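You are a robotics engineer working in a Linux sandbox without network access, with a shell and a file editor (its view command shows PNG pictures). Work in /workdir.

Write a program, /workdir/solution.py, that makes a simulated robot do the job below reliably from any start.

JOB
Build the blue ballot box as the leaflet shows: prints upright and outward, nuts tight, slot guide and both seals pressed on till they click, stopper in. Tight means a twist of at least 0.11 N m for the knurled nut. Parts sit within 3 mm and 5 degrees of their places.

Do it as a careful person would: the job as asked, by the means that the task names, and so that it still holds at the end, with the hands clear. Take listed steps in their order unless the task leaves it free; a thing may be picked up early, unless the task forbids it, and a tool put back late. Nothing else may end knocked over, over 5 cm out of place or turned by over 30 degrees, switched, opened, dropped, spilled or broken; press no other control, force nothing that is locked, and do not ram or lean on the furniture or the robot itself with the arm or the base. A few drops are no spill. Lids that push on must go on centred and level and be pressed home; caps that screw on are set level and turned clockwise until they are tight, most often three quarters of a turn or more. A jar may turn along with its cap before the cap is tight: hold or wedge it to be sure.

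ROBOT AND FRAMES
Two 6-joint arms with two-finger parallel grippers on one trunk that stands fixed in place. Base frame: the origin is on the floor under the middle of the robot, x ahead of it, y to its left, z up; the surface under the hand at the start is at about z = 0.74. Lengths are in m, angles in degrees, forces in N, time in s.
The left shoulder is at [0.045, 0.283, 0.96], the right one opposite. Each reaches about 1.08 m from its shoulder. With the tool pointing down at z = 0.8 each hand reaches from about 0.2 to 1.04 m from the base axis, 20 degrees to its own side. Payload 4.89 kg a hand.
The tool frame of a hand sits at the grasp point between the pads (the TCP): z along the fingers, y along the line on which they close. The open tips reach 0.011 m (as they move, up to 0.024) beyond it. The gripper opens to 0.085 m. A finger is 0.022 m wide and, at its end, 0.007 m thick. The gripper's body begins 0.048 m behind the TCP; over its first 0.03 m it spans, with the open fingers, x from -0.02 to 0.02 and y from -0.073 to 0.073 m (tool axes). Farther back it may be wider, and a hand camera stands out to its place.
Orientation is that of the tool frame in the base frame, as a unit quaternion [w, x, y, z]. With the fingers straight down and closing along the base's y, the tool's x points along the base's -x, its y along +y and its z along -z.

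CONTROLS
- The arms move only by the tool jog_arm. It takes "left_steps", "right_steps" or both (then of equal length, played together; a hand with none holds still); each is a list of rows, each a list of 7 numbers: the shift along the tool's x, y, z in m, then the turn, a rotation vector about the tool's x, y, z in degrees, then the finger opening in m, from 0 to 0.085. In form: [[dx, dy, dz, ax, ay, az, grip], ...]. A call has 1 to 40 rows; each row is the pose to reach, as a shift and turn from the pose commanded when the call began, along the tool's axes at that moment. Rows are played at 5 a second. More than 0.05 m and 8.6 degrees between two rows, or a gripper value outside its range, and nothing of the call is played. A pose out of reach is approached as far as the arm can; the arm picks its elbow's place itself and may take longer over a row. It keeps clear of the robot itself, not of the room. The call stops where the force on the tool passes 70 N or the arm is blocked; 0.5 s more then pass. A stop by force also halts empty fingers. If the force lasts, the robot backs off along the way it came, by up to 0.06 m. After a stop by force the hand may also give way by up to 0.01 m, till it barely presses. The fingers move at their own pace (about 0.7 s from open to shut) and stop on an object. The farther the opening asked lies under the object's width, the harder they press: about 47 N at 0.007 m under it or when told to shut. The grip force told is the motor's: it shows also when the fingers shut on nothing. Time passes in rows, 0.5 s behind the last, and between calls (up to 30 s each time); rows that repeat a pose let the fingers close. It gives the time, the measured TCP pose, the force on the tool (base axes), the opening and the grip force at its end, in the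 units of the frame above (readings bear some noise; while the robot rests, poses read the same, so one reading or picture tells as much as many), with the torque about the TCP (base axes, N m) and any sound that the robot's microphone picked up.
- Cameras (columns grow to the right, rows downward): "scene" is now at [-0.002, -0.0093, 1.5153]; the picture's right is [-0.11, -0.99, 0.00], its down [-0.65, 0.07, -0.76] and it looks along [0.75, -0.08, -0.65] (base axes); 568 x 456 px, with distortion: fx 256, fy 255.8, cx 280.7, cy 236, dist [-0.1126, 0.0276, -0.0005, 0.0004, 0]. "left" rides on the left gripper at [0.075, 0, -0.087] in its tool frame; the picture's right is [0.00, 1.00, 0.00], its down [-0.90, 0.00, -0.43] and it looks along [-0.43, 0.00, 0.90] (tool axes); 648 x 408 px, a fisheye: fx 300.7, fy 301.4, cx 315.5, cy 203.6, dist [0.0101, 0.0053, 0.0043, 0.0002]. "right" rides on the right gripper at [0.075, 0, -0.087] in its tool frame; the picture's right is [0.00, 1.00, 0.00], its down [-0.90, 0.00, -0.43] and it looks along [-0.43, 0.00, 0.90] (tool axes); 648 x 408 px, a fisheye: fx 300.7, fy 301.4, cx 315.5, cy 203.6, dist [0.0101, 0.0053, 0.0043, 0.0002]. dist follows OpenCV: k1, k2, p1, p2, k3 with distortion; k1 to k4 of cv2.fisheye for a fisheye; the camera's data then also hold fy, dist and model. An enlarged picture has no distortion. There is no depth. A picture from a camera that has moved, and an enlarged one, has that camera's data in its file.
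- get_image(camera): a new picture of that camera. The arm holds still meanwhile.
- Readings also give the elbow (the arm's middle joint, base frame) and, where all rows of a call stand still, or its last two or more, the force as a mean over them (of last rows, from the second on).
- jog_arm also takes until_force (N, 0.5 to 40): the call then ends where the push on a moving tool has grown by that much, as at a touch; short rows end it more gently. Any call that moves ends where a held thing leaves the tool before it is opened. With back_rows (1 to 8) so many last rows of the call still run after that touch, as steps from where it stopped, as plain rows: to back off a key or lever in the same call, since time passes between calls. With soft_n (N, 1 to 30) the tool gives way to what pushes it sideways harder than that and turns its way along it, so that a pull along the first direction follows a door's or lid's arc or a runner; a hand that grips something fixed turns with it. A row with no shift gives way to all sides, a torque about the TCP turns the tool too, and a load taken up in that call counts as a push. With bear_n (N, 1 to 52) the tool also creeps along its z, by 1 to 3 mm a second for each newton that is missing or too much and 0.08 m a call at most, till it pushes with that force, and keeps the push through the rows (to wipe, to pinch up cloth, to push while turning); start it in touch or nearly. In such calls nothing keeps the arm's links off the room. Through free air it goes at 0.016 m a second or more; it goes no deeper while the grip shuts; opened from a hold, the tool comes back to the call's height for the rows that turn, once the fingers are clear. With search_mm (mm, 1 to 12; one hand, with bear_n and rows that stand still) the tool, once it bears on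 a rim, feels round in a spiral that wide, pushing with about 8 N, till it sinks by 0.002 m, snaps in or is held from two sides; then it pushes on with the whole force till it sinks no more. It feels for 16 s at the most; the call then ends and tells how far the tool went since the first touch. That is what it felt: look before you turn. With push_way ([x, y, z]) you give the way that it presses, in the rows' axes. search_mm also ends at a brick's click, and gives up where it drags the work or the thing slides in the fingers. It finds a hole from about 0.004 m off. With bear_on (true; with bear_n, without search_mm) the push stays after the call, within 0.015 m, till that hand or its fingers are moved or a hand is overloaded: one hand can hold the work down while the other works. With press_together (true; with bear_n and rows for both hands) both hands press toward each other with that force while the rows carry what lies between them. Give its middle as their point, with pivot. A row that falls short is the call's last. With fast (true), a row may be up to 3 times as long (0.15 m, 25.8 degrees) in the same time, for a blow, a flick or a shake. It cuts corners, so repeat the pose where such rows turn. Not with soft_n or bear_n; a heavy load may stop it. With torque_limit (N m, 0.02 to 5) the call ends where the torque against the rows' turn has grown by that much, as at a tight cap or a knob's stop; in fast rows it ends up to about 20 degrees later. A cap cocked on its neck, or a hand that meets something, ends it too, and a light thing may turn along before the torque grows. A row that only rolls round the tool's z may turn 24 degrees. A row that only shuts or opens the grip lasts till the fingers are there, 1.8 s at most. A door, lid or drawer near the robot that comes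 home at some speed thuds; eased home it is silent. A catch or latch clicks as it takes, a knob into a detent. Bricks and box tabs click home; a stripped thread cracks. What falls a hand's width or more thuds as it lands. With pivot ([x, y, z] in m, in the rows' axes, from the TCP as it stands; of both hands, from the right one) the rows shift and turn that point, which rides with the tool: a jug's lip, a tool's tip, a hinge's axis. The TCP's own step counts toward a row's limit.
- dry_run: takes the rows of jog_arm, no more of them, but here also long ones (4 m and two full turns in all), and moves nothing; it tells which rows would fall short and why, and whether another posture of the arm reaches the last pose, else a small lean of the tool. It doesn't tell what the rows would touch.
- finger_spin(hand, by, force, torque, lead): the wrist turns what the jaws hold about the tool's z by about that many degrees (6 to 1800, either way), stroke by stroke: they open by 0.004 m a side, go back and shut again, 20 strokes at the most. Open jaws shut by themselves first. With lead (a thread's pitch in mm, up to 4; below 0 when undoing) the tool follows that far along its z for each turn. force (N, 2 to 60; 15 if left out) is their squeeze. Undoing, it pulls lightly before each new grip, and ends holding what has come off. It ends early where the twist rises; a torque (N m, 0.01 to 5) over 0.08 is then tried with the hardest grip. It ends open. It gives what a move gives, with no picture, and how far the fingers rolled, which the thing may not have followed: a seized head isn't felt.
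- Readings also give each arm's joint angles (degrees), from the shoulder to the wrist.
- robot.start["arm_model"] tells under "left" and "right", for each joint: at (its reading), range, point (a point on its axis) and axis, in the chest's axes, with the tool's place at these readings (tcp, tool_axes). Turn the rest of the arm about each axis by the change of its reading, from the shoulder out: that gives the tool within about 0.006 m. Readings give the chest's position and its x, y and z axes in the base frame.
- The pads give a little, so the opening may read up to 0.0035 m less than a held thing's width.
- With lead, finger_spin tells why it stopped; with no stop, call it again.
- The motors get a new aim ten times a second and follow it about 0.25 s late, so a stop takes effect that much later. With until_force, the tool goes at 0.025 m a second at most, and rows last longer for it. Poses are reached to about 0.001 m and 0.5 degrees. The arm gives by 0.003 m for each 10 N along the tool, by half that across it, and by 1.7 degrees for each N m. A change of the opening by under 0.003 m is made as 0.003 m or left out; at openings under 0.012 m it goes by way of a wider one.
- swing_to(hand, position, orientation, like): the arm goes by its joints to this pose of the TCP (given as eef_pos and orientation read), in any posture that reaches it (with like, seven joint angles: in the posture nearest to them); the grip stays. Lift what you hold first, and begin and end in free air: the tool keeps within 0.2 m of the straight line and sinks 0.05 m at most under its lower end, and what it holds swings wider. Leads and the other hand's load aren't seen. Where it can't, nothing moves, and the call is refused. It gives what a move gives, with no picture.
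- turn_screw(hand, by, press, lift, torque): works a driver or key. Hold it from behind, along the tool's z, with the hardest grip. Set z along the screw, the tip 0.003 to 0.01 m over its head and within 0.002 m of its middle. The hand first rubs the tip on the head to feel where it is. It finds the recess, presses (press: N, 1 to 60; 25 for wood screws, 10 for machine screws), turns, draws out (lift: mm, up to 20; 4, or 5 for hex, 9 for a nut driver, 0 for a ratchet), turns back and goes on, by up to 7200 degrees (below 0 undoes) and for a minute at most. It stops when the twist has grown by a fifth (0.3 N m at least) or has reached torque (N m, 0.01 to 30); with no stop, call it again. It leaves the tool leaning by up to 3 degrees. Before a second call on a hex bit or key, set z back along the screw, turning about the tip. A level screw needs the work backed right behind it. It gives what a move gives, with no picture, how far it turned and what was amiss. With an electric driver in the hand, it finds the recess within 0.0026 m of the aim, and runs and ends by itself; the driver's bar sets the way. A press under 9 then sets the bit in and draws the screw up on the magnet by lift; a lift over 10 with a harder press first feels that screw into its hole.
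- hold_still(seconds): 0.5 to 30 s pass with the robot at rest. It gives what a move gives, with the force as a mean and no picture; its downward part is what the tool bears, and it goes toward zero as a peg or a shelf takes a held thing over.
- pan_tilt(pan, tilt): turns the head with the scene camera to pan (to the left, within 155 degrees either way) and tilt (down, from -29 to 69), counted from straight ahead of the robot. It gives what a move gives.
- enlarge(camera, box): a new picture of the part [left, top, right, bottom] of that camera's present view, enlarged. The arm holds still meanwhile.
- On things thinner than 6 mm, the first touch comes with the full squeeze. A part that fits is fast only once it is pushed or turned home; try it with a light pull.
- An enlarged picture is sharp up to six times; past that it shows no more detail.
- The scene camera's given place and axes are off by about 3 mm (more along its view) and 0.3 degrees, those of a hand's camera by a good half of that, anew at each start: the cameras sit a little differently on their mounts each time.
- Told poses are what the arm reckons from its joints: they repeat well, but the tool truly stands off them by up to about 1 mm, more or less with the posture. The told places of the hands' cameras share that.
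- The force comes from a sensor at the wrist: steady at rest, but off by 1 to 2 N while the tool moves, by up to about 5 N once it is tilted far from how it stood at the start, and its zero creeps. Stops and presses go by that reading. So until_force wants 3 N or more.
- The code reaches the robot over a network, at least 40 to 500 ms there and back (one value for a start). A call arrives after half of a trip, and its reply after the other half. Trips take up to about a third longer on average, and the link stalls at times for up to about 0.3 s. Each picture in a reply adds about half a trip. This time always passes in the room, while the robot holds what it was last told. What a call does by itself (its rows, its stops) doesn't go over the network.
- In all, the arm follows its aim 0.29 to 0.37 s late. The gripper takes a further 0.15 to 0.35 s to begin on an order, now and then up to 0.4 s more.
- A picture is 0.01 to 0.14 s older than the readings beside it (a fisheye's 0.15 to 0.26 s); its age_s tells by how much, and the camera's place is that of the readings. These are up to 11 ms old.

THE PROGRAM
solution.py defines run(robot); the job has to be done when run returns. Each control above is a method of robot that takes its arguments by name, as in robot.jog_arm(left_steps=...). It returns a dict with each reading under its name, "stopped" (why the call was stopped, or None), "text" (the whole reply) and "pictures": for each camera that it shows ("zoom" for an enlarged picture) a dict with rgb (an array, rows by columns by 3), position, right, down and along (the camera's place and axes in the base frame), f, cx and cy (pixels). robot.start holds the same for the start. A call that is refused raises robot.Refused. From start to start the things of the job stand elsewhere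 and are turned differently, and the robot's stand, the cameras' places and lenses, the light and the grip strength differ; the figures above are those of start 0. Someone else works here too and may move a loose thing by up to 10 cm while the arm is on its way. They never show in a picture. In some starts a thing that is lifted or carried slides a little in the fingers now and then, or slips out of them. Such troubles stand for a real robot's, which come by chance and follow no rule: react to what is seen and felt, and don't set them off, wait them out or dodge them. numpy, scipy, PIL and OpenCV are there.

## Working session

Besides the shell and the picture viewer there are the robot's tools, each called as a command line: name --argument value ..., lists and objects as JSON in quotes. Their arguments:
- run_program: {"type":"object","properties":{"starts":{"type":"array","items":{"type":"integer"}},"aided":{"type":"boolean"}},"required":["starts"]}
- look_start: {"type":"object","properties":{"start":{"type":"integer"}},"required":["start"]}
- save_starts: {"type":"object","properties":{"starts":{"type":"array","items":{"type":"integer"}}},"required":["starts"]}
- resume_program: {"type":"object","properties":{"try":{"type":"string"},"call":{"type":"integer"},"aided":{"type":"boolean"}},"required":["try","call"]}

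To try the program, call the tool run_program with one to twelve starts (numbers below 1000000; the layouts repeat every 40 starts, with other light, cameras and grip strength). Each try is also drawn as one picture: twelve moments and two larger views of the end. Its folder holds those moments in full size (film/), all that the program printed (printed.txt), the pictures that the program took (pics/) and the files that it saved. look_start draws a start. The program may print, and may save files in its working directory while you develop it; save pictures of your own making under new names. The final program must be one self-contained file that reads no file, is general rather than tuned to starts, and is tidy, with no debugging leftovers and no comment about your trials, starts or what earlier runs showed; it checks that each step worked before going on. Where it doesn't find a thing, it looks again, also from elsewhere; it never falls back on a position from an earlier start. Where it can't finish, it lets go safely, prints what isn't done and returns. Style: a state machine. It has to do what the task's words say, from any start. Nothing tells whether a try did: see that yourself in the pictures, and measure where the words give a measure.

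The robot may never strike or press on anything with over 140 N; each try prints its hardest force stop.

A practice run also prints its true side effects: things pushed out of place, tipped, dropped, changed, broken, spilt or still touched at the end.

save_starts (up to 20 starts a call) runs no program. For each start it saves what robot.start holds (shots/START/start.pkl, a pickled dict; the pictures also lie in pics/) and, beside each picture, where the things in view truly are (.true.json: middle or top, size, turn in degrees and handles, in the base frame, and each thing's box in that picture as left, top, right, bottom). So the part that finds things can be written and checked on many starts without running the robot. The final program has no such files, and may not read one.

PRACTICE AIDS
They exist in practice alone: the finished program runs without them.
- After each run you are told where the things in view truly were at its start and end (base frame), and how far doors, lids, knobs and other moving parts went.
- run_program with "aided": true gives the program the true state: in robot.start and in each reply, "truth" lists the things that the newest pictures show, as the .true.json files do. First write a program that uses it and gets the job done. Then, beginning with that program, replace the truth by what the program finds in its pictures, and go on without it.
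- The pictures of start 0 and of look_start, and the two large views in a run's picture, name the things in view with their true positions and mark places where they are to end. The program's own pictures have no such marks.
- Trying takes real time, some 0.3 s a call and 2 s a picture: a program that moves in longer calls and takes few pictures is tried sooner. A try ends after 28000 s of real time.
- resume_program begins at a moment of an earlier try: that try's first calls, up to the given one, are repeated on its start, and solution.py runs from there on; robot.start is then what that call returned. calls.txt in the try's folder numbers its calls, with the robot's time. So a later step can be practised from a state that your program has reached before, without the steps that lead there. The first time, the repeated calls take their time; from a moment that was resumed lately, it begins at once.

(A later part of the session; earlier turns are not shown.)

run_program --starts '[2018,2027,2028,2029,2030,2031,2032,2033,2034,2035,2037,2038]'

```text
start 2018: the program ran to its end; ended at 1521 s after 578 calls; force stops 0; side effects: none; picture: runs/034_start2018/film.png
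truly, at the start (base frame, m): ballot box base middle [0.852, -0.137, 0.816], turned -34.0 degrees; corner post middle [0.645, 0.109, 0.805], turned -81.0 degrees; corner post middle [0.654, 0.054, 0.805], turned -81.0 degrees; corner post middle [0.662, -0.002, 0.805], turned -81.0 degrees; corner post middle [0.671, -0.057, 0.805], turned -81.0 degrees; window panel middle [0.813, 0.133, 0.803], turned -87.0 degrees; window panel middle [0.848, 0.135, 0.803], turned -87.0 degrees; printed panel middle [0.884, 0.137, 0.803], turned -87.0 degrees; printed panel middle [0.92, 0.139, 0.803], turned -87.0 degrees; ballot box top plate middle [0.939, -0.398, 0.76], turned -85.0 degrees; slot stopper middle [0.755, -0.621, 0.754], turned -50.0 degrees; slot guide middle [0.657, -0.162, 0.749], turned -131.0 degrees; knurled nut middle [0.674, -0.497, 0.747], turned -4.0 degrees; red seal middle [0.697, -0.319, 0.748], turned 95.0 degrees; knurled nut middle [0.656, -0.586, 0.747], turned -140.0 degrees; red seal middle [0.747, -0.399, 0.748], turned 116.0 degrees
truly, at the end (base frame, m): ballot box base middle [0.789, -0.167, 0.816], turned -35.0 degrees; corner post middle [0.752, -0.062, 0.805], turned -35.0 degrees; corner post middle [0.826, -0.272, 0.805], turned -127.0 degrees; corner post middle [0.9, -0.165, 0.805], turned -34.0 degrees; corner post middle [0.678, -0.169, 0.805], turned -37.0 degrees; window panel middle [0.715, -0.115, 0.805], turned -125.0 degrees; window panel middle [0.863, -0.218, 0.805], turned -125.0 degrees; printed panel middle [0.827, -0.114, 0.805], turned 145.0 degrees; printed panel middle [0.753, -0.22, 0.805], turned -35.0 degrees; ballot box top plate middle [0.79, -0.167, 0.88], turned -35.0 degrees; slot stopper middle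 [0.771, -0.193, 0.88], turned -36.0 degrees; slot guide middle [0.771, -0.193, 0.867], turned 144.0 degrees; knurled nut middle [0.678, -0.169, 0.871], turned -5.0 degrees; red seal middle [0.678, -0.169, 0.89], turned 105.0 degrees; knurled nut middle [0.9, -0.165, 0.871], turned -89.0 degrees; red seal middle [0.9, -0.165, 0.89], turned 33.0 degrees
MAKE_ROOM: the base didn't slide all the way
PANELS: the printed has left the fingers
NUTS: the nut has left the fingers
The ballot box is built.
 578 1521.2 end wall 2282 cpu 274

start 2027: the program ran to its end; ended at 1473 s after 552 calls; force stops 0; side effects: none; picture: runs/034_start2027/film.png
truly, at the start (base frame, m): ballot box base middle [0.866, -0.132, 0.816], turned -114.0 degrees; corner post middle [0.66, 0.221, 0.805], turned -88.0 degrees; corner post middle [0.663, 0.165, 0.805], turned -88.0 degrees; corner post middle [0.665, 0.109, 0.805], turned -88.0 degrees; corner post middle [0.668, 0.053, 0.805], turned -88.0 degrees; window panel middle [0.835, 0.19, 0.803], turned -108.0 degrees; window panel middle [0.869, 0.179, 0.803], turned -108.0 degrees; printed panel middle [0.903, 0.168, 0.803], turned -108.0 degrees; printed panel middle [0.937, 0.157, 0.803], turned -108.0 degrees; ballot box top plate middle [1.012, -0.481, 0.76], turned 18.0 degrees; slot stopper middle [0.745, -0.331, 0.754], turned -137.0 degrees; slot guide middle [0.642, -0.274, 0.749], turned 87.0 degrees; knurled nut middle [0.772, 0.037, 0.747], turned -162.0 degrees; red seal middle [0.678, -0.588, 0.748], turned 163.0 degrees; knurled nut middle [0.717, -0.122, 0.747], turned -23.0 degrees; red seal middle [0.691, -0.26, 0.748], turned -9.0 degrees
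truly, at the end (base frame, m): ballot box base middle [0.781, -0.145, 0.816], turned -109.0 degrees; corner post middle [0.871, -0.081, 0.805], turned -108.0 degrees; corner post middle [0.691, -0.21, 0.805], turned -111.0 degrees; corner post middle [0.813, -0.251, 0.805], turned -107.0 degrees; corner post middle [0.748, -0.039, 0.805], turned -109.0 degrees; window panel middle [0.81, -0.061, 0.805], turned 162.0 degrees; window panel middle [0.752, -0.231, 0.805], turned 162.0 degrees; printed panel middle [0.842, -0.167, 0.805], turned 71.0 degrees; printed panel middle [0.719, -0.125, 0.805], turned -108.0 degrees; ballot box top plate middle [0.781, -0.145, 0.88], turned 72.0 degrees; slot stopper middle [0.812, -0.154, 0.88], turned -108.0 degrees; slot guide middle [0.811, -0.155, 0.867], turned 72.0 degrees; knurled nut middle [0.871, -0.081, 0.871], turned -119.0 degrees; red seal middle [0.748, -0.039, 0.89], turned -123.0 degrees; knurled nut middle [0.69, -0.21, 0.871], turned -36.0 degrees; red seal middle [0.814, -0.251, 0.89], turned -72.0 degrees
NUTS: the fingers missed the nut
The ballot box is built.
 552 1473.1 end wall 2226 cpu 230

start 2028: the program ran to its end; ended at 1221 s after 522 calls; force stops 0; side effects: none; picture: runs/034_start2028/film.png
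truly, at the start (base frame, m): ballot box base middle [0.855, -0.183, 0.816], turned 175.0 degrees; corner post middle [0.652, 0.027, 0.805], turned -78.0 degrees; corner post middle [0.663, -0.028, 0.805], turned -78.0 degrees; corner post middle [0.675, -0.083, 0.805], turned -78.0 degrees; corner post middle [0.687, -0.138, 0.805], turned -78.0 degrees; window panel middle [0.808, 0.015, 0.803], turned -61.0 degrees; window panel middle [0.839, 0.033, 0.803], turned -61.0 degrees; printed panel middle [0.871, 0.05, 0.803], turned -61.0 degrees; printed panel middle [0.902, 0.068, 0.803], turned -61.0 degrees; ballot box top plate middle [0.981, -0.582, 0.76], turned -4.0 degrees; slot stopper middle [0.662, -0.706, 0.754], turned -79.0 degrees; slot guide middle [0.766, -0.397, 0.749], turned 74.0 degrees; knurled nut middle [0.693, -0.34, 0.747], turned -114.0 degrees; red seal middle [0.804, -0.733, 0.748], turned 91.0 degrees; knurled nut middle [0.858, -0.387, 0.747], turned 83.0 degrees; red seal middle [0.632, -0.349, 0.748], turned 95.0 degrees
truly, at the end (base frame, m): ballot box base middle [0.806, -0.254, 0.816], turned 160.0 degrees; corner post middle [0.744, -0.163, 0.805], turned -111.0 degrees; corner post middle [0.868, -0.346, 0.805], turned -110.0 degrees; corner post middle [0.912, -0.224, 0.805], turned -109.0 degrees; corner post middle [0.699, -0.284, 0.805], turned -110.0 degrees; window panel middle [0.721, -0.223, 0.805], turned -110.0 degrees; window panel middle [0.89, -0.285, 0.805], turned -110.0 degrees; printed panel middle [0.828, -0.194, 0.805], turned 160.0 degrees; printed panel middle [0.784, -0.315, 0.805], turned -20.0 degrees; ballot box top plate middle [0.805, -0.254, 0.88], turned -20.0 degrees; slot stopper middle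 [0.795, -0.284, 0.88], turned -20.0 degrees; slot guide middle [0.794, -0.284, 0.867], turned -20.0 degrees; knurled nut middle [0.913, -0.224, 0.871], turned -142.0 degrees; red seal middle [0.913, -0.224, 0.89], turned 116.0 degrees; knurled nut middle [0.868, -0.346, 0.871], turned -3.0 degrees; red seal middle [0.699, -0.284, 0.89], turned 75.0 degrees
The ballot box is built.
 522 1221.2 end wall 1956 cpu 189

start 2029: the program ran to its end; ended at 1348 s after 555 calls; force stops 0; side effects: none; picture: runs/034_start2029/film.png
truly, at the start (base frame, m): ballot box base middle [0.876, -0.065, 0.816], turned -175.0 degrees; corner post middle [0.647, 0.221, 0.805], turned -72.0 degrees; corner post middle [0.664, 0.167, 0.805], turned -72.0 degrees; corner post middle [0.68, 0.114, 0.805], turned -72.0 degrees; corner post middle [0.697, 0.061, 0.805], turned -72.0 degrees; window panel middle [0.834, 0.201, 0.803], turned -111.0 degrees; window panel middle [0.868, 0.189, 0.803], turned -111.0 degrees; printed panel middle [0.901, 0.176, 0.803], turned -111.0 degrees; printed panel middle [0.935, 0.163, 0.803], turned -111.0 degrees; ballot box top plate middle [0.896, -0.447, 0.76], turned -87.0 degrees; slot stopper middle [0.713, -0.335, 0.754], turned 163.0 degrees; slot guide middle [0.667, -0.129, 0.749], turned 23.0 degrees; knurled nut middle [0.635, -0.366, 0.747], turned -90.0 degrees; red seal middle [0.741, -0.194, 0.748], turned 16.0 degrees; knurled nut middle [0.812, -0.293, 0.747], turned -95.0 degrees; red seal middle [0.755, -0.682, 0.748], turned -51.0 degrees
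truly, at the end (base frame, m): ballot box base middle [0.757, -0.089, 0.816], turned 170.0 degrees; corner post middle [0.835, -0.17, 0.805], turned -100.0 degrees; corner post middle [0.681, -0.009, 0.805], turned -100.0 degrees; corner post middle [0.658, -0.137, 0.805], turned -101.0 degrees; corner post middle [0.858, -0.041, 0.805], turned 169.0 degrees; window panel middle [0.846, -0.106, 0.805], turned -100.0 degrees; window panel middle [0.669, -0.073, 0.805], turned -100.0 degrees; printed panel middle [0.747, -0.153, 0.805], turned -10.0 degrees; printed panel middle [0.77, -0.025, 0.805], turned 170.0 degrees; ballot box top plate middle [0.757, -0.09, 0.88], turned -10.0 degrees; slot stopper middle [0.752, -0.121, 0.88], turned 170.0 degrees; slot guide middle [0.751, -0.121, 0.867], turned -10.0 degrees; knurled nut middle [0.857, -0.041, 0.871], turned -73.0 degrees; red seal middle [0.857, -0.041, 0.89], turned -40.0 degrees; knurled nut middle [0.834, -0.169, 0.871], turned -128.0 degrees; red seal middle [0.657, -0.138, 0.89], turned -15.0 degrees
The ballot box is built.
 555 1347.6 end wall 2045 cpu 193

start 2030: the program ran to its end; ended at 1372 s after 577 calls; force stops 0; side effects: none; picture: runs/034_start2030/film.png
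truly, at the start (base frame, m): ballot box base middle [0.854, -0.123, 0.816], turned -12.0 degrees; corner post middle [0.668, 0.251, 0.805], turned -90.0 degrees; corner post middle [0.668, 0.195, 0.805], turned -90.0 degrees; corner post middle [0.667, 0.139, 0.805], turned -90.0 degrees; corner post middle [0.667, 0.083, 0.805], turned -90.0 degrees; window panel middle [0.781, 0.096, 0.803], turned -99.0 degrees; window panel middle [0.816, 0.091, 0.803], turned -99.0 degrees; printed panel middle [0.852, 0.085, 0.803], turned -99.0 degrees; printed panel middle [0.887, 0.08, 0.803], turned -99.0 degrees; ballot box top plate middle [0.908, -0.504, 0.76], turned -98.0 degrees; slot stopper middle [0.726, -0.533, 0.761], turned -114.0 degrees; slot guide middle [0.839, -0.338, 0.749], turned -23.0 degrees; knurled nut middle [0.646, -0.104, 0.747], turned -60.0 degrees; red seal middle [0.625, -0.471, 0.748], turned -19.0 degrees; knurled nut middle [0.708, -0.13, 0.747], turned 85.0 degrees; red seal middle [0.754, -0.64, 0.748], turned 95.0 degrees
truly, at the end (base frame, m): ballot box base middle [0.781, -0.15, 0.816], turned -13.0 degrees; corner post middle [0.707, -0.066, 0.805], turned -102.0 degrees; corner post middle [0.854, -0.232, 0.805], turned -108.0 degrees; corner post middle [0.883, -0.106, 0.805], turned -103.0 degrees; corner post middle [0.679, -0.193, 0.805], turned -98.0 degrees; window panel middle [0.693, -0.129, 0.805], turned -103.0 degrees; window panel middle [0.869, -0.169, 0.805], turned -103.0 degrees; printed panel middle [0.795, -0.086, 0.805], turned 167.0 degrees; printed panel middle [0.767, -0.211, 0.805], turned -13.0 degrees; ballot box top plate middle [0.78, -0.15, 0.88], turned -13.0 degrees; slot stopper middle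 [0.774, -0.182, 0.88], turned 167.0 degrees; slot guide middle [0.773, -0.181, 0.867], turned -13.0 degrees; knurled nut middle [0.679, -0.193, 0.871], turned -48.0 degrees; red seal middle [0.679, -0.193, 0.89], turned 13.0 degrees; knurled nut middle [0.707, -0.066, 0.871], turned 47.0 degrees; red seal middle [0.883, -0.106, 0.89], turned 127.0 degrees
NUTS: the nut has left the fingers
The ballot box is built.
 577 1371.6 end wall 2125 cpu 208

start 2031: the program ran to its end; ended at 1354 s after 526 calls; force stops 0; side effects: none; picture: runs/034_start2031/film.png
truly, at the start (base frame, m): ballot box base middle [0.798, -0.182, 0.816], turned 8.0 degrees; corner post middle [0.718, 0.171, 0.805], turned -87.0 degrees; corner post middle [0.721, 0.115, 0.805], turned -87.0 degrees; corner post middle [0.724, 0.059, 0.805], turned -87.0 degrees; corner post middle [0.726, 0.003, 0.805], turned -87.0 degrees; window panel middle [0.827, 0.059, 0.803], turned -71.0 degrees; window panel middle [0.861, 0.07, 0.803], turned -71.0 degrees; printed panel middle [0.895, 0.082, 0.803], turned -71.0 degrees; printed panel middle [0.929, 0.094, 0.803], turned -71.0 degrees; ballot box top plate middle [0.888, -0.479, 0.76], turned -86.0 degrees; slot stopper middle [0.823, -0.689, 0.754], turned -152.0 degrees; slot guide middle [0.742, -0.402, 0.749], turned -63.0 degrees; knurled nut middle [0.654, -0.024, 0.747], turned 170.0 degrees; red seal middle [0.661, -0.468, 0.748], turned 96.0 degrees; knurled nut middle [0.654, -0.405, 0.747], turned -144.0 degrees; red seal middle [0.662, -0.624, 0.748], turned 163.0 degrees
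truly, at the end (base frame, m): ballot box base middle [0.796, -0.181, 0.816], turned 22.0 degrees; corner post middle [0.904, -0.208, 0.805], turned -69.0 degrees; corner post middle [0.688, -0.155, 0.805], turned -69.0 degrees; corner post middle [0.737, -0.275, 0.805], turned -65.0 degrees; corner post middle [0.855, -0.087, 0.805], turned -68.0 degrees; window panel middle [0.88, -0.148, 0.805], turned 112.0 degrees; window panel middle [0.711, -0.214, 0.805], turned 112.0 degrees; printed panel middle [0.821, -0.241, 0.805], turned 21.0 degrees; printed panel middle [0.772, -0.121, 0.805], turned -158.0 degrees; ballot box top plate middle [0.796, -0.181, 0.88], turned 22.0 degrees; slot stopper middle [0.809, -0.211, 0.88], turned -157.0 degrees; slot guide middle [0.809, -0.211, 0.867], turned 23.0 degrees; knurled nut middle [0.904, -0.208, 0.871], turned 130.0 degrees; red seal middle [0.855, -0.087, 0.89], turned 118.0 degrees; knurled nut middle [0.855, -0.087, 0.871], turned -144.0 degrees; red seal middle [0.737, -0.275, 0.89], turned -174.0 degrees
TOP: the top has been moved
TOP: the top has been moved
The ballot box is built.
 526 1353.6 end wall 2086 cpu 222

start 2032: the program ran to its end; ended at 1290 s after 527 calls; force stops 0; side effects: none; picture: runs/034_start2032/film.png
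truly, at the start (base frame, m): ballot box base middle [0.884, -0.182, 0.816], turned 91.0 degrees; corner post middle [0.761, 0.164, 0.805], turned -105.0 degrees; corner post middle [0.746, 0.11, 0.805], turned -105.0 degrees; corner post middle [0.732, 0.056, 0.805], turned -105.0 degrees; corner post middle [0.717, 0.002, 0.805], turned -105.0 degrees; window panel middle [0.86, 0.052, 0.803], turned -86.0 degrees; window panel middle [0.896, 0.055, 0.803], turned -86.0 degrees; printed panel middle [0.932, 0.057, 0.803], turned -86.0 degrees; printed panel middle [0.967, 0.06, 0.803], turned -86.0 degrees; ballot box top plate middle [0.965, -0.516, 0.76], turned -86.0 degrees; slot stopper middle [0.821, -0.717, 0.754], turned 104.0 degrees; slot guide middle [0.76, -0.474, 0.749], turned -143.0 degrees; knurled nut middle [0.729, -0.135, 0.747], turned 113.0 degrees; red seal middle [1.022, -0.298, 0.748], turned -125.0 degrees; knurled nut middle [0.704, -0.599, 0.747], turned -73.0 degrees; red seal middle [0.72, -0.556, 0.748], turned -127.0 degrees
truly, at the end (base frame, m): ballot box base middle [0.837, -0.252, 0.816], turned 91.0 degrees; corner post middle [0.901, -0.161, 0.805], turned -179.0 degrees; corner post middle [0.773, -0.343, 0.805], turned -89.0 degrees; corner post middle [0.903, -0.341, 0.805], turned -88.0 degrees; corner post middle [0.77, -0.163, 0.805], turned -91.0 degrees; window panel middle [0.837, -0.162, 0.805], turned -179.0 degrees; window panel middle [0.839, -0.343, 0.805], turned -179.0 degrees; printed panel middle [0.901, -0.251, 0.805], turned 91.0 degrees; printed panel middle [0.771, -0.253, 0.805], turned -89.0 degrees; ballot box top plate middle [0.836, -0.252, 0.88], turned 91.0 degrees; slot stopper middle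 [0.869, -0.252, 0.88], turned -89.0 degrees; slot guide middle [0.868, -0.252, 0.867], turned 91.0 degrees; knurled nut middle [0.9, -0.161, 0.871], turned 96.0 degrees; red seal middle [0.903, -0.341, 0.89], turned -166.0 degrees; knurled nut middle [0.773, -0.343, 0.871], turned -56.0 degrees; red seal middle [0.77, -0.163, 0.89], turned -81.0 degrees
The ballot box is built.
 527 1290.2 end wall 1972 cpu 175

start 2033: the program ran to its end; ended at 1992 s after 651 calls; force stops 0; side effects: none; picture: runs/034_start2033/film.png
truly, at the start (base frame, m): ballot box base middle [0.881, -0.158, 0.816], turned -77.0 degrees; corner post middle [0.761, 0.226, 0.805], turned -87.0 degrees; corner post middle [0.763, 0.17, 0.805], turned -87.0 degrees; corner post middle [0.766, 0.114, 0.805], turned -87.0 degrees; corner post middle [0.769, 0.058, 0.805], turned -87.0 degrees; window panel middle [0.893, 0.122, 0.803], turned -87.0 degrees; window panel middle [0.929, 0.124, 0.803], turned -87.0 degrees; printed panel middle [0.965, 0.126, 0.803], turned -87.0 degrees; printed panel middle [1.001, 0.128, 0.803], turned -87.0 degrees; ballot box top plate middle [0.961, -0.493, 0.76], turned -89.0 degrees; slot stopper middle [0.697, -0.527, 0.754], turned 94.0 degrees; slot guide middle [0.72, -0.384, 0.749], turned -60.0 degrees; knurled nut middle [0.699, -0.076, 0.747], turned -7.0 degrees; red seal middle [0.85, -0.362, 0.748], turned 7.0 degrees; knurled nut middle [0.691, -0.137, 0.747], turned 113.0 degrees; red seal middle [0.831, -0.648, 0.748], turned -24.0 degrees
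truly, at the end (base frame, m): ballot box base middle [0.819, -0.171, 0.816], turned -76.0 degrees; corner post middle [0.86, -0.068, 0.805], turned -76.0 degrees; corner post middle [0.778, -0.275, 0.805], turned -74.0 degrees; corner post middle [0.904, -0.242, 0.805], turned -77.0 degrees; corner post middle [0.733, -0.1, 0.805], turned -76.0 degrees; window panel middle [0.797, -0.084, 0.805], turned -166.0 degrees; window panel middle [0.841, -0.259, 0.805], turned -166.0 degrees; printed panel middle [0.882, -0.154, 0.805], turned 104.0 degrees; printed panel middle [0.755, -0.188, 0.805], turned -76.0 degrees; ballot box top plate middle [0.818, -0.171, 0.88], turned -76.0 degrees; slot stopper middle [0.787, -0.179, 0.88], turned 104.0 degrees; slot guide middle [0.787, -0.179, 0.867], turned -76.0 degrees; knurled nut middle [0.778, -0.275, 0.871], turned -21.0 degrees; red seal middle [0.733, -0.1, 0.89], turned 6.0 degrees; knurled nut middle [0.904, -0.242, 0.871], turned 55.0 degrees; red seal middle [0.904, -0.242, 0.89], turned -10.0 degrees
POSTS: the post has left the fingers
TOP: the fingers missed the top
TOP: the fingers missed the top
TOP: the fingers missed the top
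TOP: the fingers missed the top
TOP: the fingers missed the top
TOP: the fingers missed the top
The ballot box is built.
 651 1991.5 end wall 2825 cpu 504

start 2034: the program ran to its end; ended at 1331 s after 520 calls; force stops 0; side effects: none; picture: runs/034_start2034/film.png
truly, at the start (base frame, m): ballot box base middle [0.785, -0.218, 0.816], turned -94.0 degrees; corner post middle [0.652, 0.159, 0.805], turned -88.0 degrees; corner post middle [0.654, 0.103, 0.805], turned -88.0 degrees; corner post middle [0.656, 0.047, 0.805], turned -88.0 degrees; corner post middle [0.657, -0.009, 0.805], turned -88.0 degrees; window panel middle [0.774, -0.012, 0.803], turned -78.0 degrees; window panel middle [0.809, -0.004, 0.803], turned -78.0 degrees; printed panel middle [0.845, 0.003, 0.803], turned -78.0 degrees; printed panel middle [0.88, 0.01, 0.803], turned -78.0 degrees; ballot box top plate middle [0.872, -0.511, 0.76], turned 90.0 degrees; slot stopper middle [0.659, -0.574, 0.754], turned 168.0 degrees; slot guide middle [0.706, -0.406, 0.749], turned 116.0 degrees; knurled nut middle [0.96, -0.334, 0.747], turned 80.0 degrees; red seal middle [0.605, -0.495, 0.748], turned 48.0 degrees; knurled nut middle [0.652, -0.261, 0.747], turned 177.0 degrees; red seal middle [0.628, -0.446, 0.748], turned 4.0 degrees
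truly, at the end (base frame, m): ballot box base middle [0.781, -0.218, 0.816], turned -93.0 degrees; corner post middle [0.85, -0.131, 0.805], turned -93.0 degrees; corner post middle [0.712, -0.305, 0.805], turned -93.0 degrees; corner post middle [0.842, -0.311, 0.805], turned -92.0 degrees; corner post middle [0.721, -0.126, 0.805], turned -95.0 degrees; window panel middle [0.786, -0.129, 0.805], turned 178.0 degrees; window panel middle [0.778, -0.308, 0.805], turned 177.0 degrees; printed panel middle [0.846, -0.222, 0.805], turned 87.0 degrees; printed panel middle [0.716, -0.215, 0.805], turned -93.0 degrees; ballot box top plate middle [0.781, -0.219, 0.88], turned -93.0 degrees; slot stopper middle [0.75, -0.218, 0.88], turned -93.0 degrees; slot guide middle [0.749, -0.217, 0.867], turned 87.0 degrees; red seal middle [0.72, -0.125, 0.89], turned 90.0 degrees; knurled nut middle [0.72, -0.125, 0.871], turned 152.0 degrees; red seal middle [0.842, -0.311, 0.89], turned 1.0 degrees; knurled nut middle [0.712, -0.305, 0.871], turned -150.0 degrees
GUIDE: the guide sticks on its way down
The ballot box is built.
 520 1330.9 end wall 2033 cpu 182

start 2035: the program ran to its end; ended at 1577 s after 583 calls; force stops 0; side effects: none; picture: runs/034_start2035/film.png
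truly, at the start (base frame, m): ballot box base middle [0.855, -0.103, 0.816], turned -169.0 degrees; corner post middle [0.663, 0.241, 0.805], turned -93.0 degrees; corner post middle [0.66, 0.186, 0.805], turned -93.0 degrees; corner post middle [0.656, 0.13, 0.805], turned -93.0 degrees; corner post middle [0.653, 0.074, 0.805], turned -93.0 degrees; window panel middle [0.79, 0.128, 0.803], turned -101.0 degrees; window panel middle [0.825, 0.121, 0.803], turned -101.0 degrees; printed panel middle [0.86, 0.114, 0.803], turned -101.0 degrees; printed panel middle [0.896, 0.107, 0.803], turned -101.0 degrees; ballot box top plate middle [0.862, -0.42, 0.76], turned 91.0 degrees; slot stopper middle [0.658, -0.489, 0.754], turned -18.0 degrees; slot guide middle [0.761, -0.239, 0.749], turned -5.0 degrees; knurled nut middle [0.69, -0.309, 0.747], turned 143.0 degrees; red seal middle [0.611, -0.239, 0.748], turned 166.0 degrees; knurled nut middle [0.662, -0.154, 0.747], turned -151.0 degrees; red seal middle [0.712, -0.643, 0.748], turned 149.0 degrees
truly, at the end (base frame, m): ballot box base middle [0.807, -0.197, 0.816], turned -155.0 degrees; corner post middle [0.916, -0.219, 0.805], turned -64.0 degrees; corner post middle [0.698, -0.176, 0.805], turned -66.0 degrees; corner post middle [0.752, -0.294, 0.805], turned -64.0 degrees; corner post middle [0.862, -0.101, 0.805], turned -65.0 degrees; window panel middle [0.889, -0.159, 0.805], turned 115.0 degrees; window panel middle [0.725, -0.235, 0.805], turned 115.0 degrees; printed panel middle [0.835, -0.257, 0.805], turned 25.0 degrees; printed panel middle [0.78, -0.139, 0.805], turned -155.0 degrees; ballot box top plate middle [0.808, -0.197, 0.88], turned -155.0 degrees; slot stopper middle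 [0.794, -0.168, 0.88], turned 25.0 degrees; slot guide middle [0.794, -0.168, 0.867], turned 25.0 degrees; knurled nut middle [0.752, -0.294, 0.871], turned 122.0 degrees; red seal middle [0.862, -0.101, 0.89], turned -170.0 degrees; knurled nut middle [0.698, -0.176, 0.871], turned -160.0 degrees; red seal middle [0.752, -0.294, 0.89], turned 173.0 degrees
POSTS: the post has left the fingers
TOP: the fingers missed the top
GUIDE: the guide has left the fingers
The ballot box is built.
 583 1576.5 end wall 2303 cpu 268

start 2037: the program ran to its end; ended at 1498 s after 541 calls; force stops 0; side effects: none; picture: runs/034_start2037/film.png
truly, at the start (base frame, m): ballot box base middle [0.868, -0.154, 0.816], turned 49.0 degrees; corner post middle [0.686, 0.167, 0.805], turned -95.0 degrees; corner post middle [0.681, 0.111, 0.805], turned -95.0 degrees; corner post middle [0.676, 0.055, 0.805], turned -95.0 degrees; corner post middle [0.672, -0.001, 0.805], turned -95.0 degrees; window panel middle [0.809, 0.134, 0.803], turned -101.0 degrees; window panel middle [0.844, 0.127, 0.803], turned -101.0 degrees; printed panel middle [0.88, 0.119, 0.803], turned -101.0 degrees; printed panel middle [0.915, 0.112, 0.803], turned -101.0 degrees; ballot box top plate middle [0.904, -0.486, 0.76], turned -80.0 degrees; slot stopper middle [0.755, -0.532, 0.761], turned -86.0 degrees; slot guide middle [0.673, -0.673, 0.749], turned -147.0 degrees; knurled nut middle [0.674, -0.095, 0.747], turned 79.0 degrees; red seal middle [0.823, -0.34, 0.748], turned 28.0 degrees; knurled nut middle [0.665, -0.319, 0.747], turned -88.0 degrees; red seal middle [0.693, -0.413, 0.748], turned 113.0 degrees
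truly, at the end (base frame, m): ballot box base middle [0.794, -0.19, 0.816], turned 49.0 degrees; corner post middle [0.902, -0.165, 0.805], turned -42.0 degrees; corner post middle [0.686, -0.217, 0.805], turned -41.0 degrees; corner post middle [0.784, -0.301, 0.805], turned -128.0 degrees; corner post middle [0.804, -0.08, 0.805], turned -43.0 degrees; window panel middle [0.853, -0.123, 0.805], turned 140.0 degrees; window panel middle [0.735, -0.259, 0.805], turned 139.0 degrees; printed panel middle [0.842, -0.232, 0.805], turned 49.0 degrees; printed panel middle [0.744, -0.149, 0.805], turned -130.0 degrees; ballot box top plate middle [0.793, -0.19, 0.88], turned 49.0 degrees; slot stopper middle [0.819, -0.211, 0.88], turned 49.0 degrees; slot guide middle [0.818, -0.211, 0.867], turned -131.0 degrees; knurled nut middle [0.902, -0.164, 0.871], turned 51.0 degrees; red seal middle [0.785, -0.301, 0.89], turned -58.0 degrees; knurled nut middle [0.803, -0.08, 0.871], turned -160.0 degrees; red seal middle [0.803, -0.08, 0.89], turned 162.0 degrees
The ballot box is built.
 541 1498.2 end wall 2193 cpu 191

start 2038: the program ran to its end; ended at 1396 s after 565 calls; force stops 0; side effects: none; picture: runs/034_start2038/film.png
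truly, at the start (base frame, m): ballot box base middle [0.833, -0.167, 0.816], turned 176.0 degrees; corner post middle [0.641, 0.177, 0.805], turned -83.0 degrees; corner post middle [0.648, 0.122, 0.805], turned -83.0 degrees; corner post middle [0.654, 0.066, 0.805], turned -83.0 degrees; corner post middle [0.661, 0.011, 0.805], turned -83.0 degrees; window panel middle [0.791, 0.087, 0.803], turned -63.0 degrees; window panel middle [0.823, 0.103, 0.803], turned -63.0 degrees; printed panel middle [0.855, 0.119, 0.803], turned -63.0 degrees; printed panel middle [0.887, 0.136, 0.803], turned -63.0 degrees; ballot box top plate middle [0.9, -0.449, 0.76], turned -86.0 degrees; slot stopper middle [0.716, -0.674, 0.749], turned -49.0 degrees; slot guide middle [0.744, -0.442, 0.749], turned -107.0 degrees; knurled nut middle [0.692, -0.333, 0.747], turned -53.0 degrees; red seal middle [0.662, -0.603, 0.748], turned 29.0 degrees; knurled nut middle [0.663, -0.18, 0.747], turned -60.0 degrees; red seal middle [0.64, -0.337, 0.748], turned 31.0 degrees
truly, at the end (base frame, m): ballot box base middle [0.785, -0.167, 0.816], turned 166.0 degrees; corner post middle [0.713, -0.081, 0.805], turned -104.0 degrees; corner post middle [0.858, -0.251, 0.805], turned -104.0 degrees; corner post middle [0.888, -0.125, 0.805], turned -105.0 degrees; corner post middle [0.683, -0.209, 0.805], turned -105.0 degrees; window panel middle [0.698, -0.144, 0.805], turned -104.0 degrees; window panel middle [0.873, -0.187, 0.805], turned -104.0 degrees; printed panel middle [0.801, -0.103, 0.805], turned 166.0 degrees; printed panel middle [0.771, -0.23, 0.805], turned -13.0 degrees; ballot box top plate middle [0.785, -0.166, 0.88], turned -14.0 degrees; slot stopper middle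 [0.778, -0.197, 0.88], turned 166.0 degrees; slot guide middle [0.778, -0.197, 0.867], turned 166.0 degrees; knurled nut middle [0.888, -0.125, 0.871], turned -46.0 degrees; red seal middle [0.888, -0.125, 0.89], turned 64.0 degrees; knurled nut middle [0.857, -0.251, 0.871], turned -96.0 degrees; red seal middle [0.682, -0.208, 0.89], turned 63.0 degrees
MAKE_ROOM: the fingers missed the nut
The ballot box is built.
 565 1395.7 end wall 2123 cpu 229
```

```bash
cd /workdir && ls && ls dev && wc -l dev/p*.py && cat dev/build.sh dev/tr.sh && ls -d */034* 2>/dev/null; ls -d */ | head -30
```

```text
bak
dev
pics
runs
shots
solution.py
start0
tmp
build.sh
closeset.py
debug.py
debug_old.py
dr.py
drops.py
e1.py
e10.py
e11.py
e12.py
e2.py
e3.py
e4.py
e5.py
e6.py
e7.py
e8.py
e9.py
ef.sh
evalfall.py
exp_drop.py
fake.py
fakeall.sh
fakedrop.py
fd.sh
fs.py
kin.py
layouts.py
lf.py
lib0.py
lv.py
meas.py
mont.py
p1_geom.py
p2_shapes.py
p3_vision.py
p4_find.py
p5_arm.py
p6_bench.py
p7_plan.py
p8_skills.py
p9_job.py
probes.py
ps.py
refit.py
resume.sh
shifts.py
showdrops.py
sub.py
tools.py
tr.sh
tx.py
vv.py
want1.py
want2.py
why.py
   221 dev/p1_geom.py
    81 dev/p2_shapes.py
   242 dev/p3_vision.py
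   244 dev/p4_find.py
   262 dev/p5_arm.py
   326 dev/p6_bench.py
   225 dev/p7_plan.py
   587 dev/p8_skills.py
   140 dev/p9_job.py
    10 dev/probes.py
    12 dev/ps.py
  2350 total
#!/bin/sh
# usage: build.sh [extra files]
cd /workdir && cat dev/p[0-9]_*.py "$@" > solution.py && python3 -c "import ast;ast.parse(open('solution.py').read())"
#!/bin/sh
# usage: tr.sh run_start from to [keep settle]
awk -v a=${2:-0} -v b=${3:-99999} '{ if ($1+0==$1 && $1!="") n=$1; if (n>=a && n<=b) print }' /workdir/runs/$1*/trace.txt | sed -e 's/stopped in row \([0-9]*\) ([a-z]* hand): the force on the tool changed.*as far[a-z ]*/touch row \1 /' -e 's/  */ /g' -e 's/\[ /[/g' | grep -v "${4:-settle}" | cut -c1-190
runs/034_start2018
runs/034_start2027
runs/034_start2028
runs/034_start2029
runs/034_start2030
runs/034_start2031
runs/034_start2032
runs/034_start2033
runs/034_start2034
runs/034_start2035
runs/034_start2037
runs/034_start2038
bak/
dev/
pics/
runs/
shots/
start0/
tmp/
```

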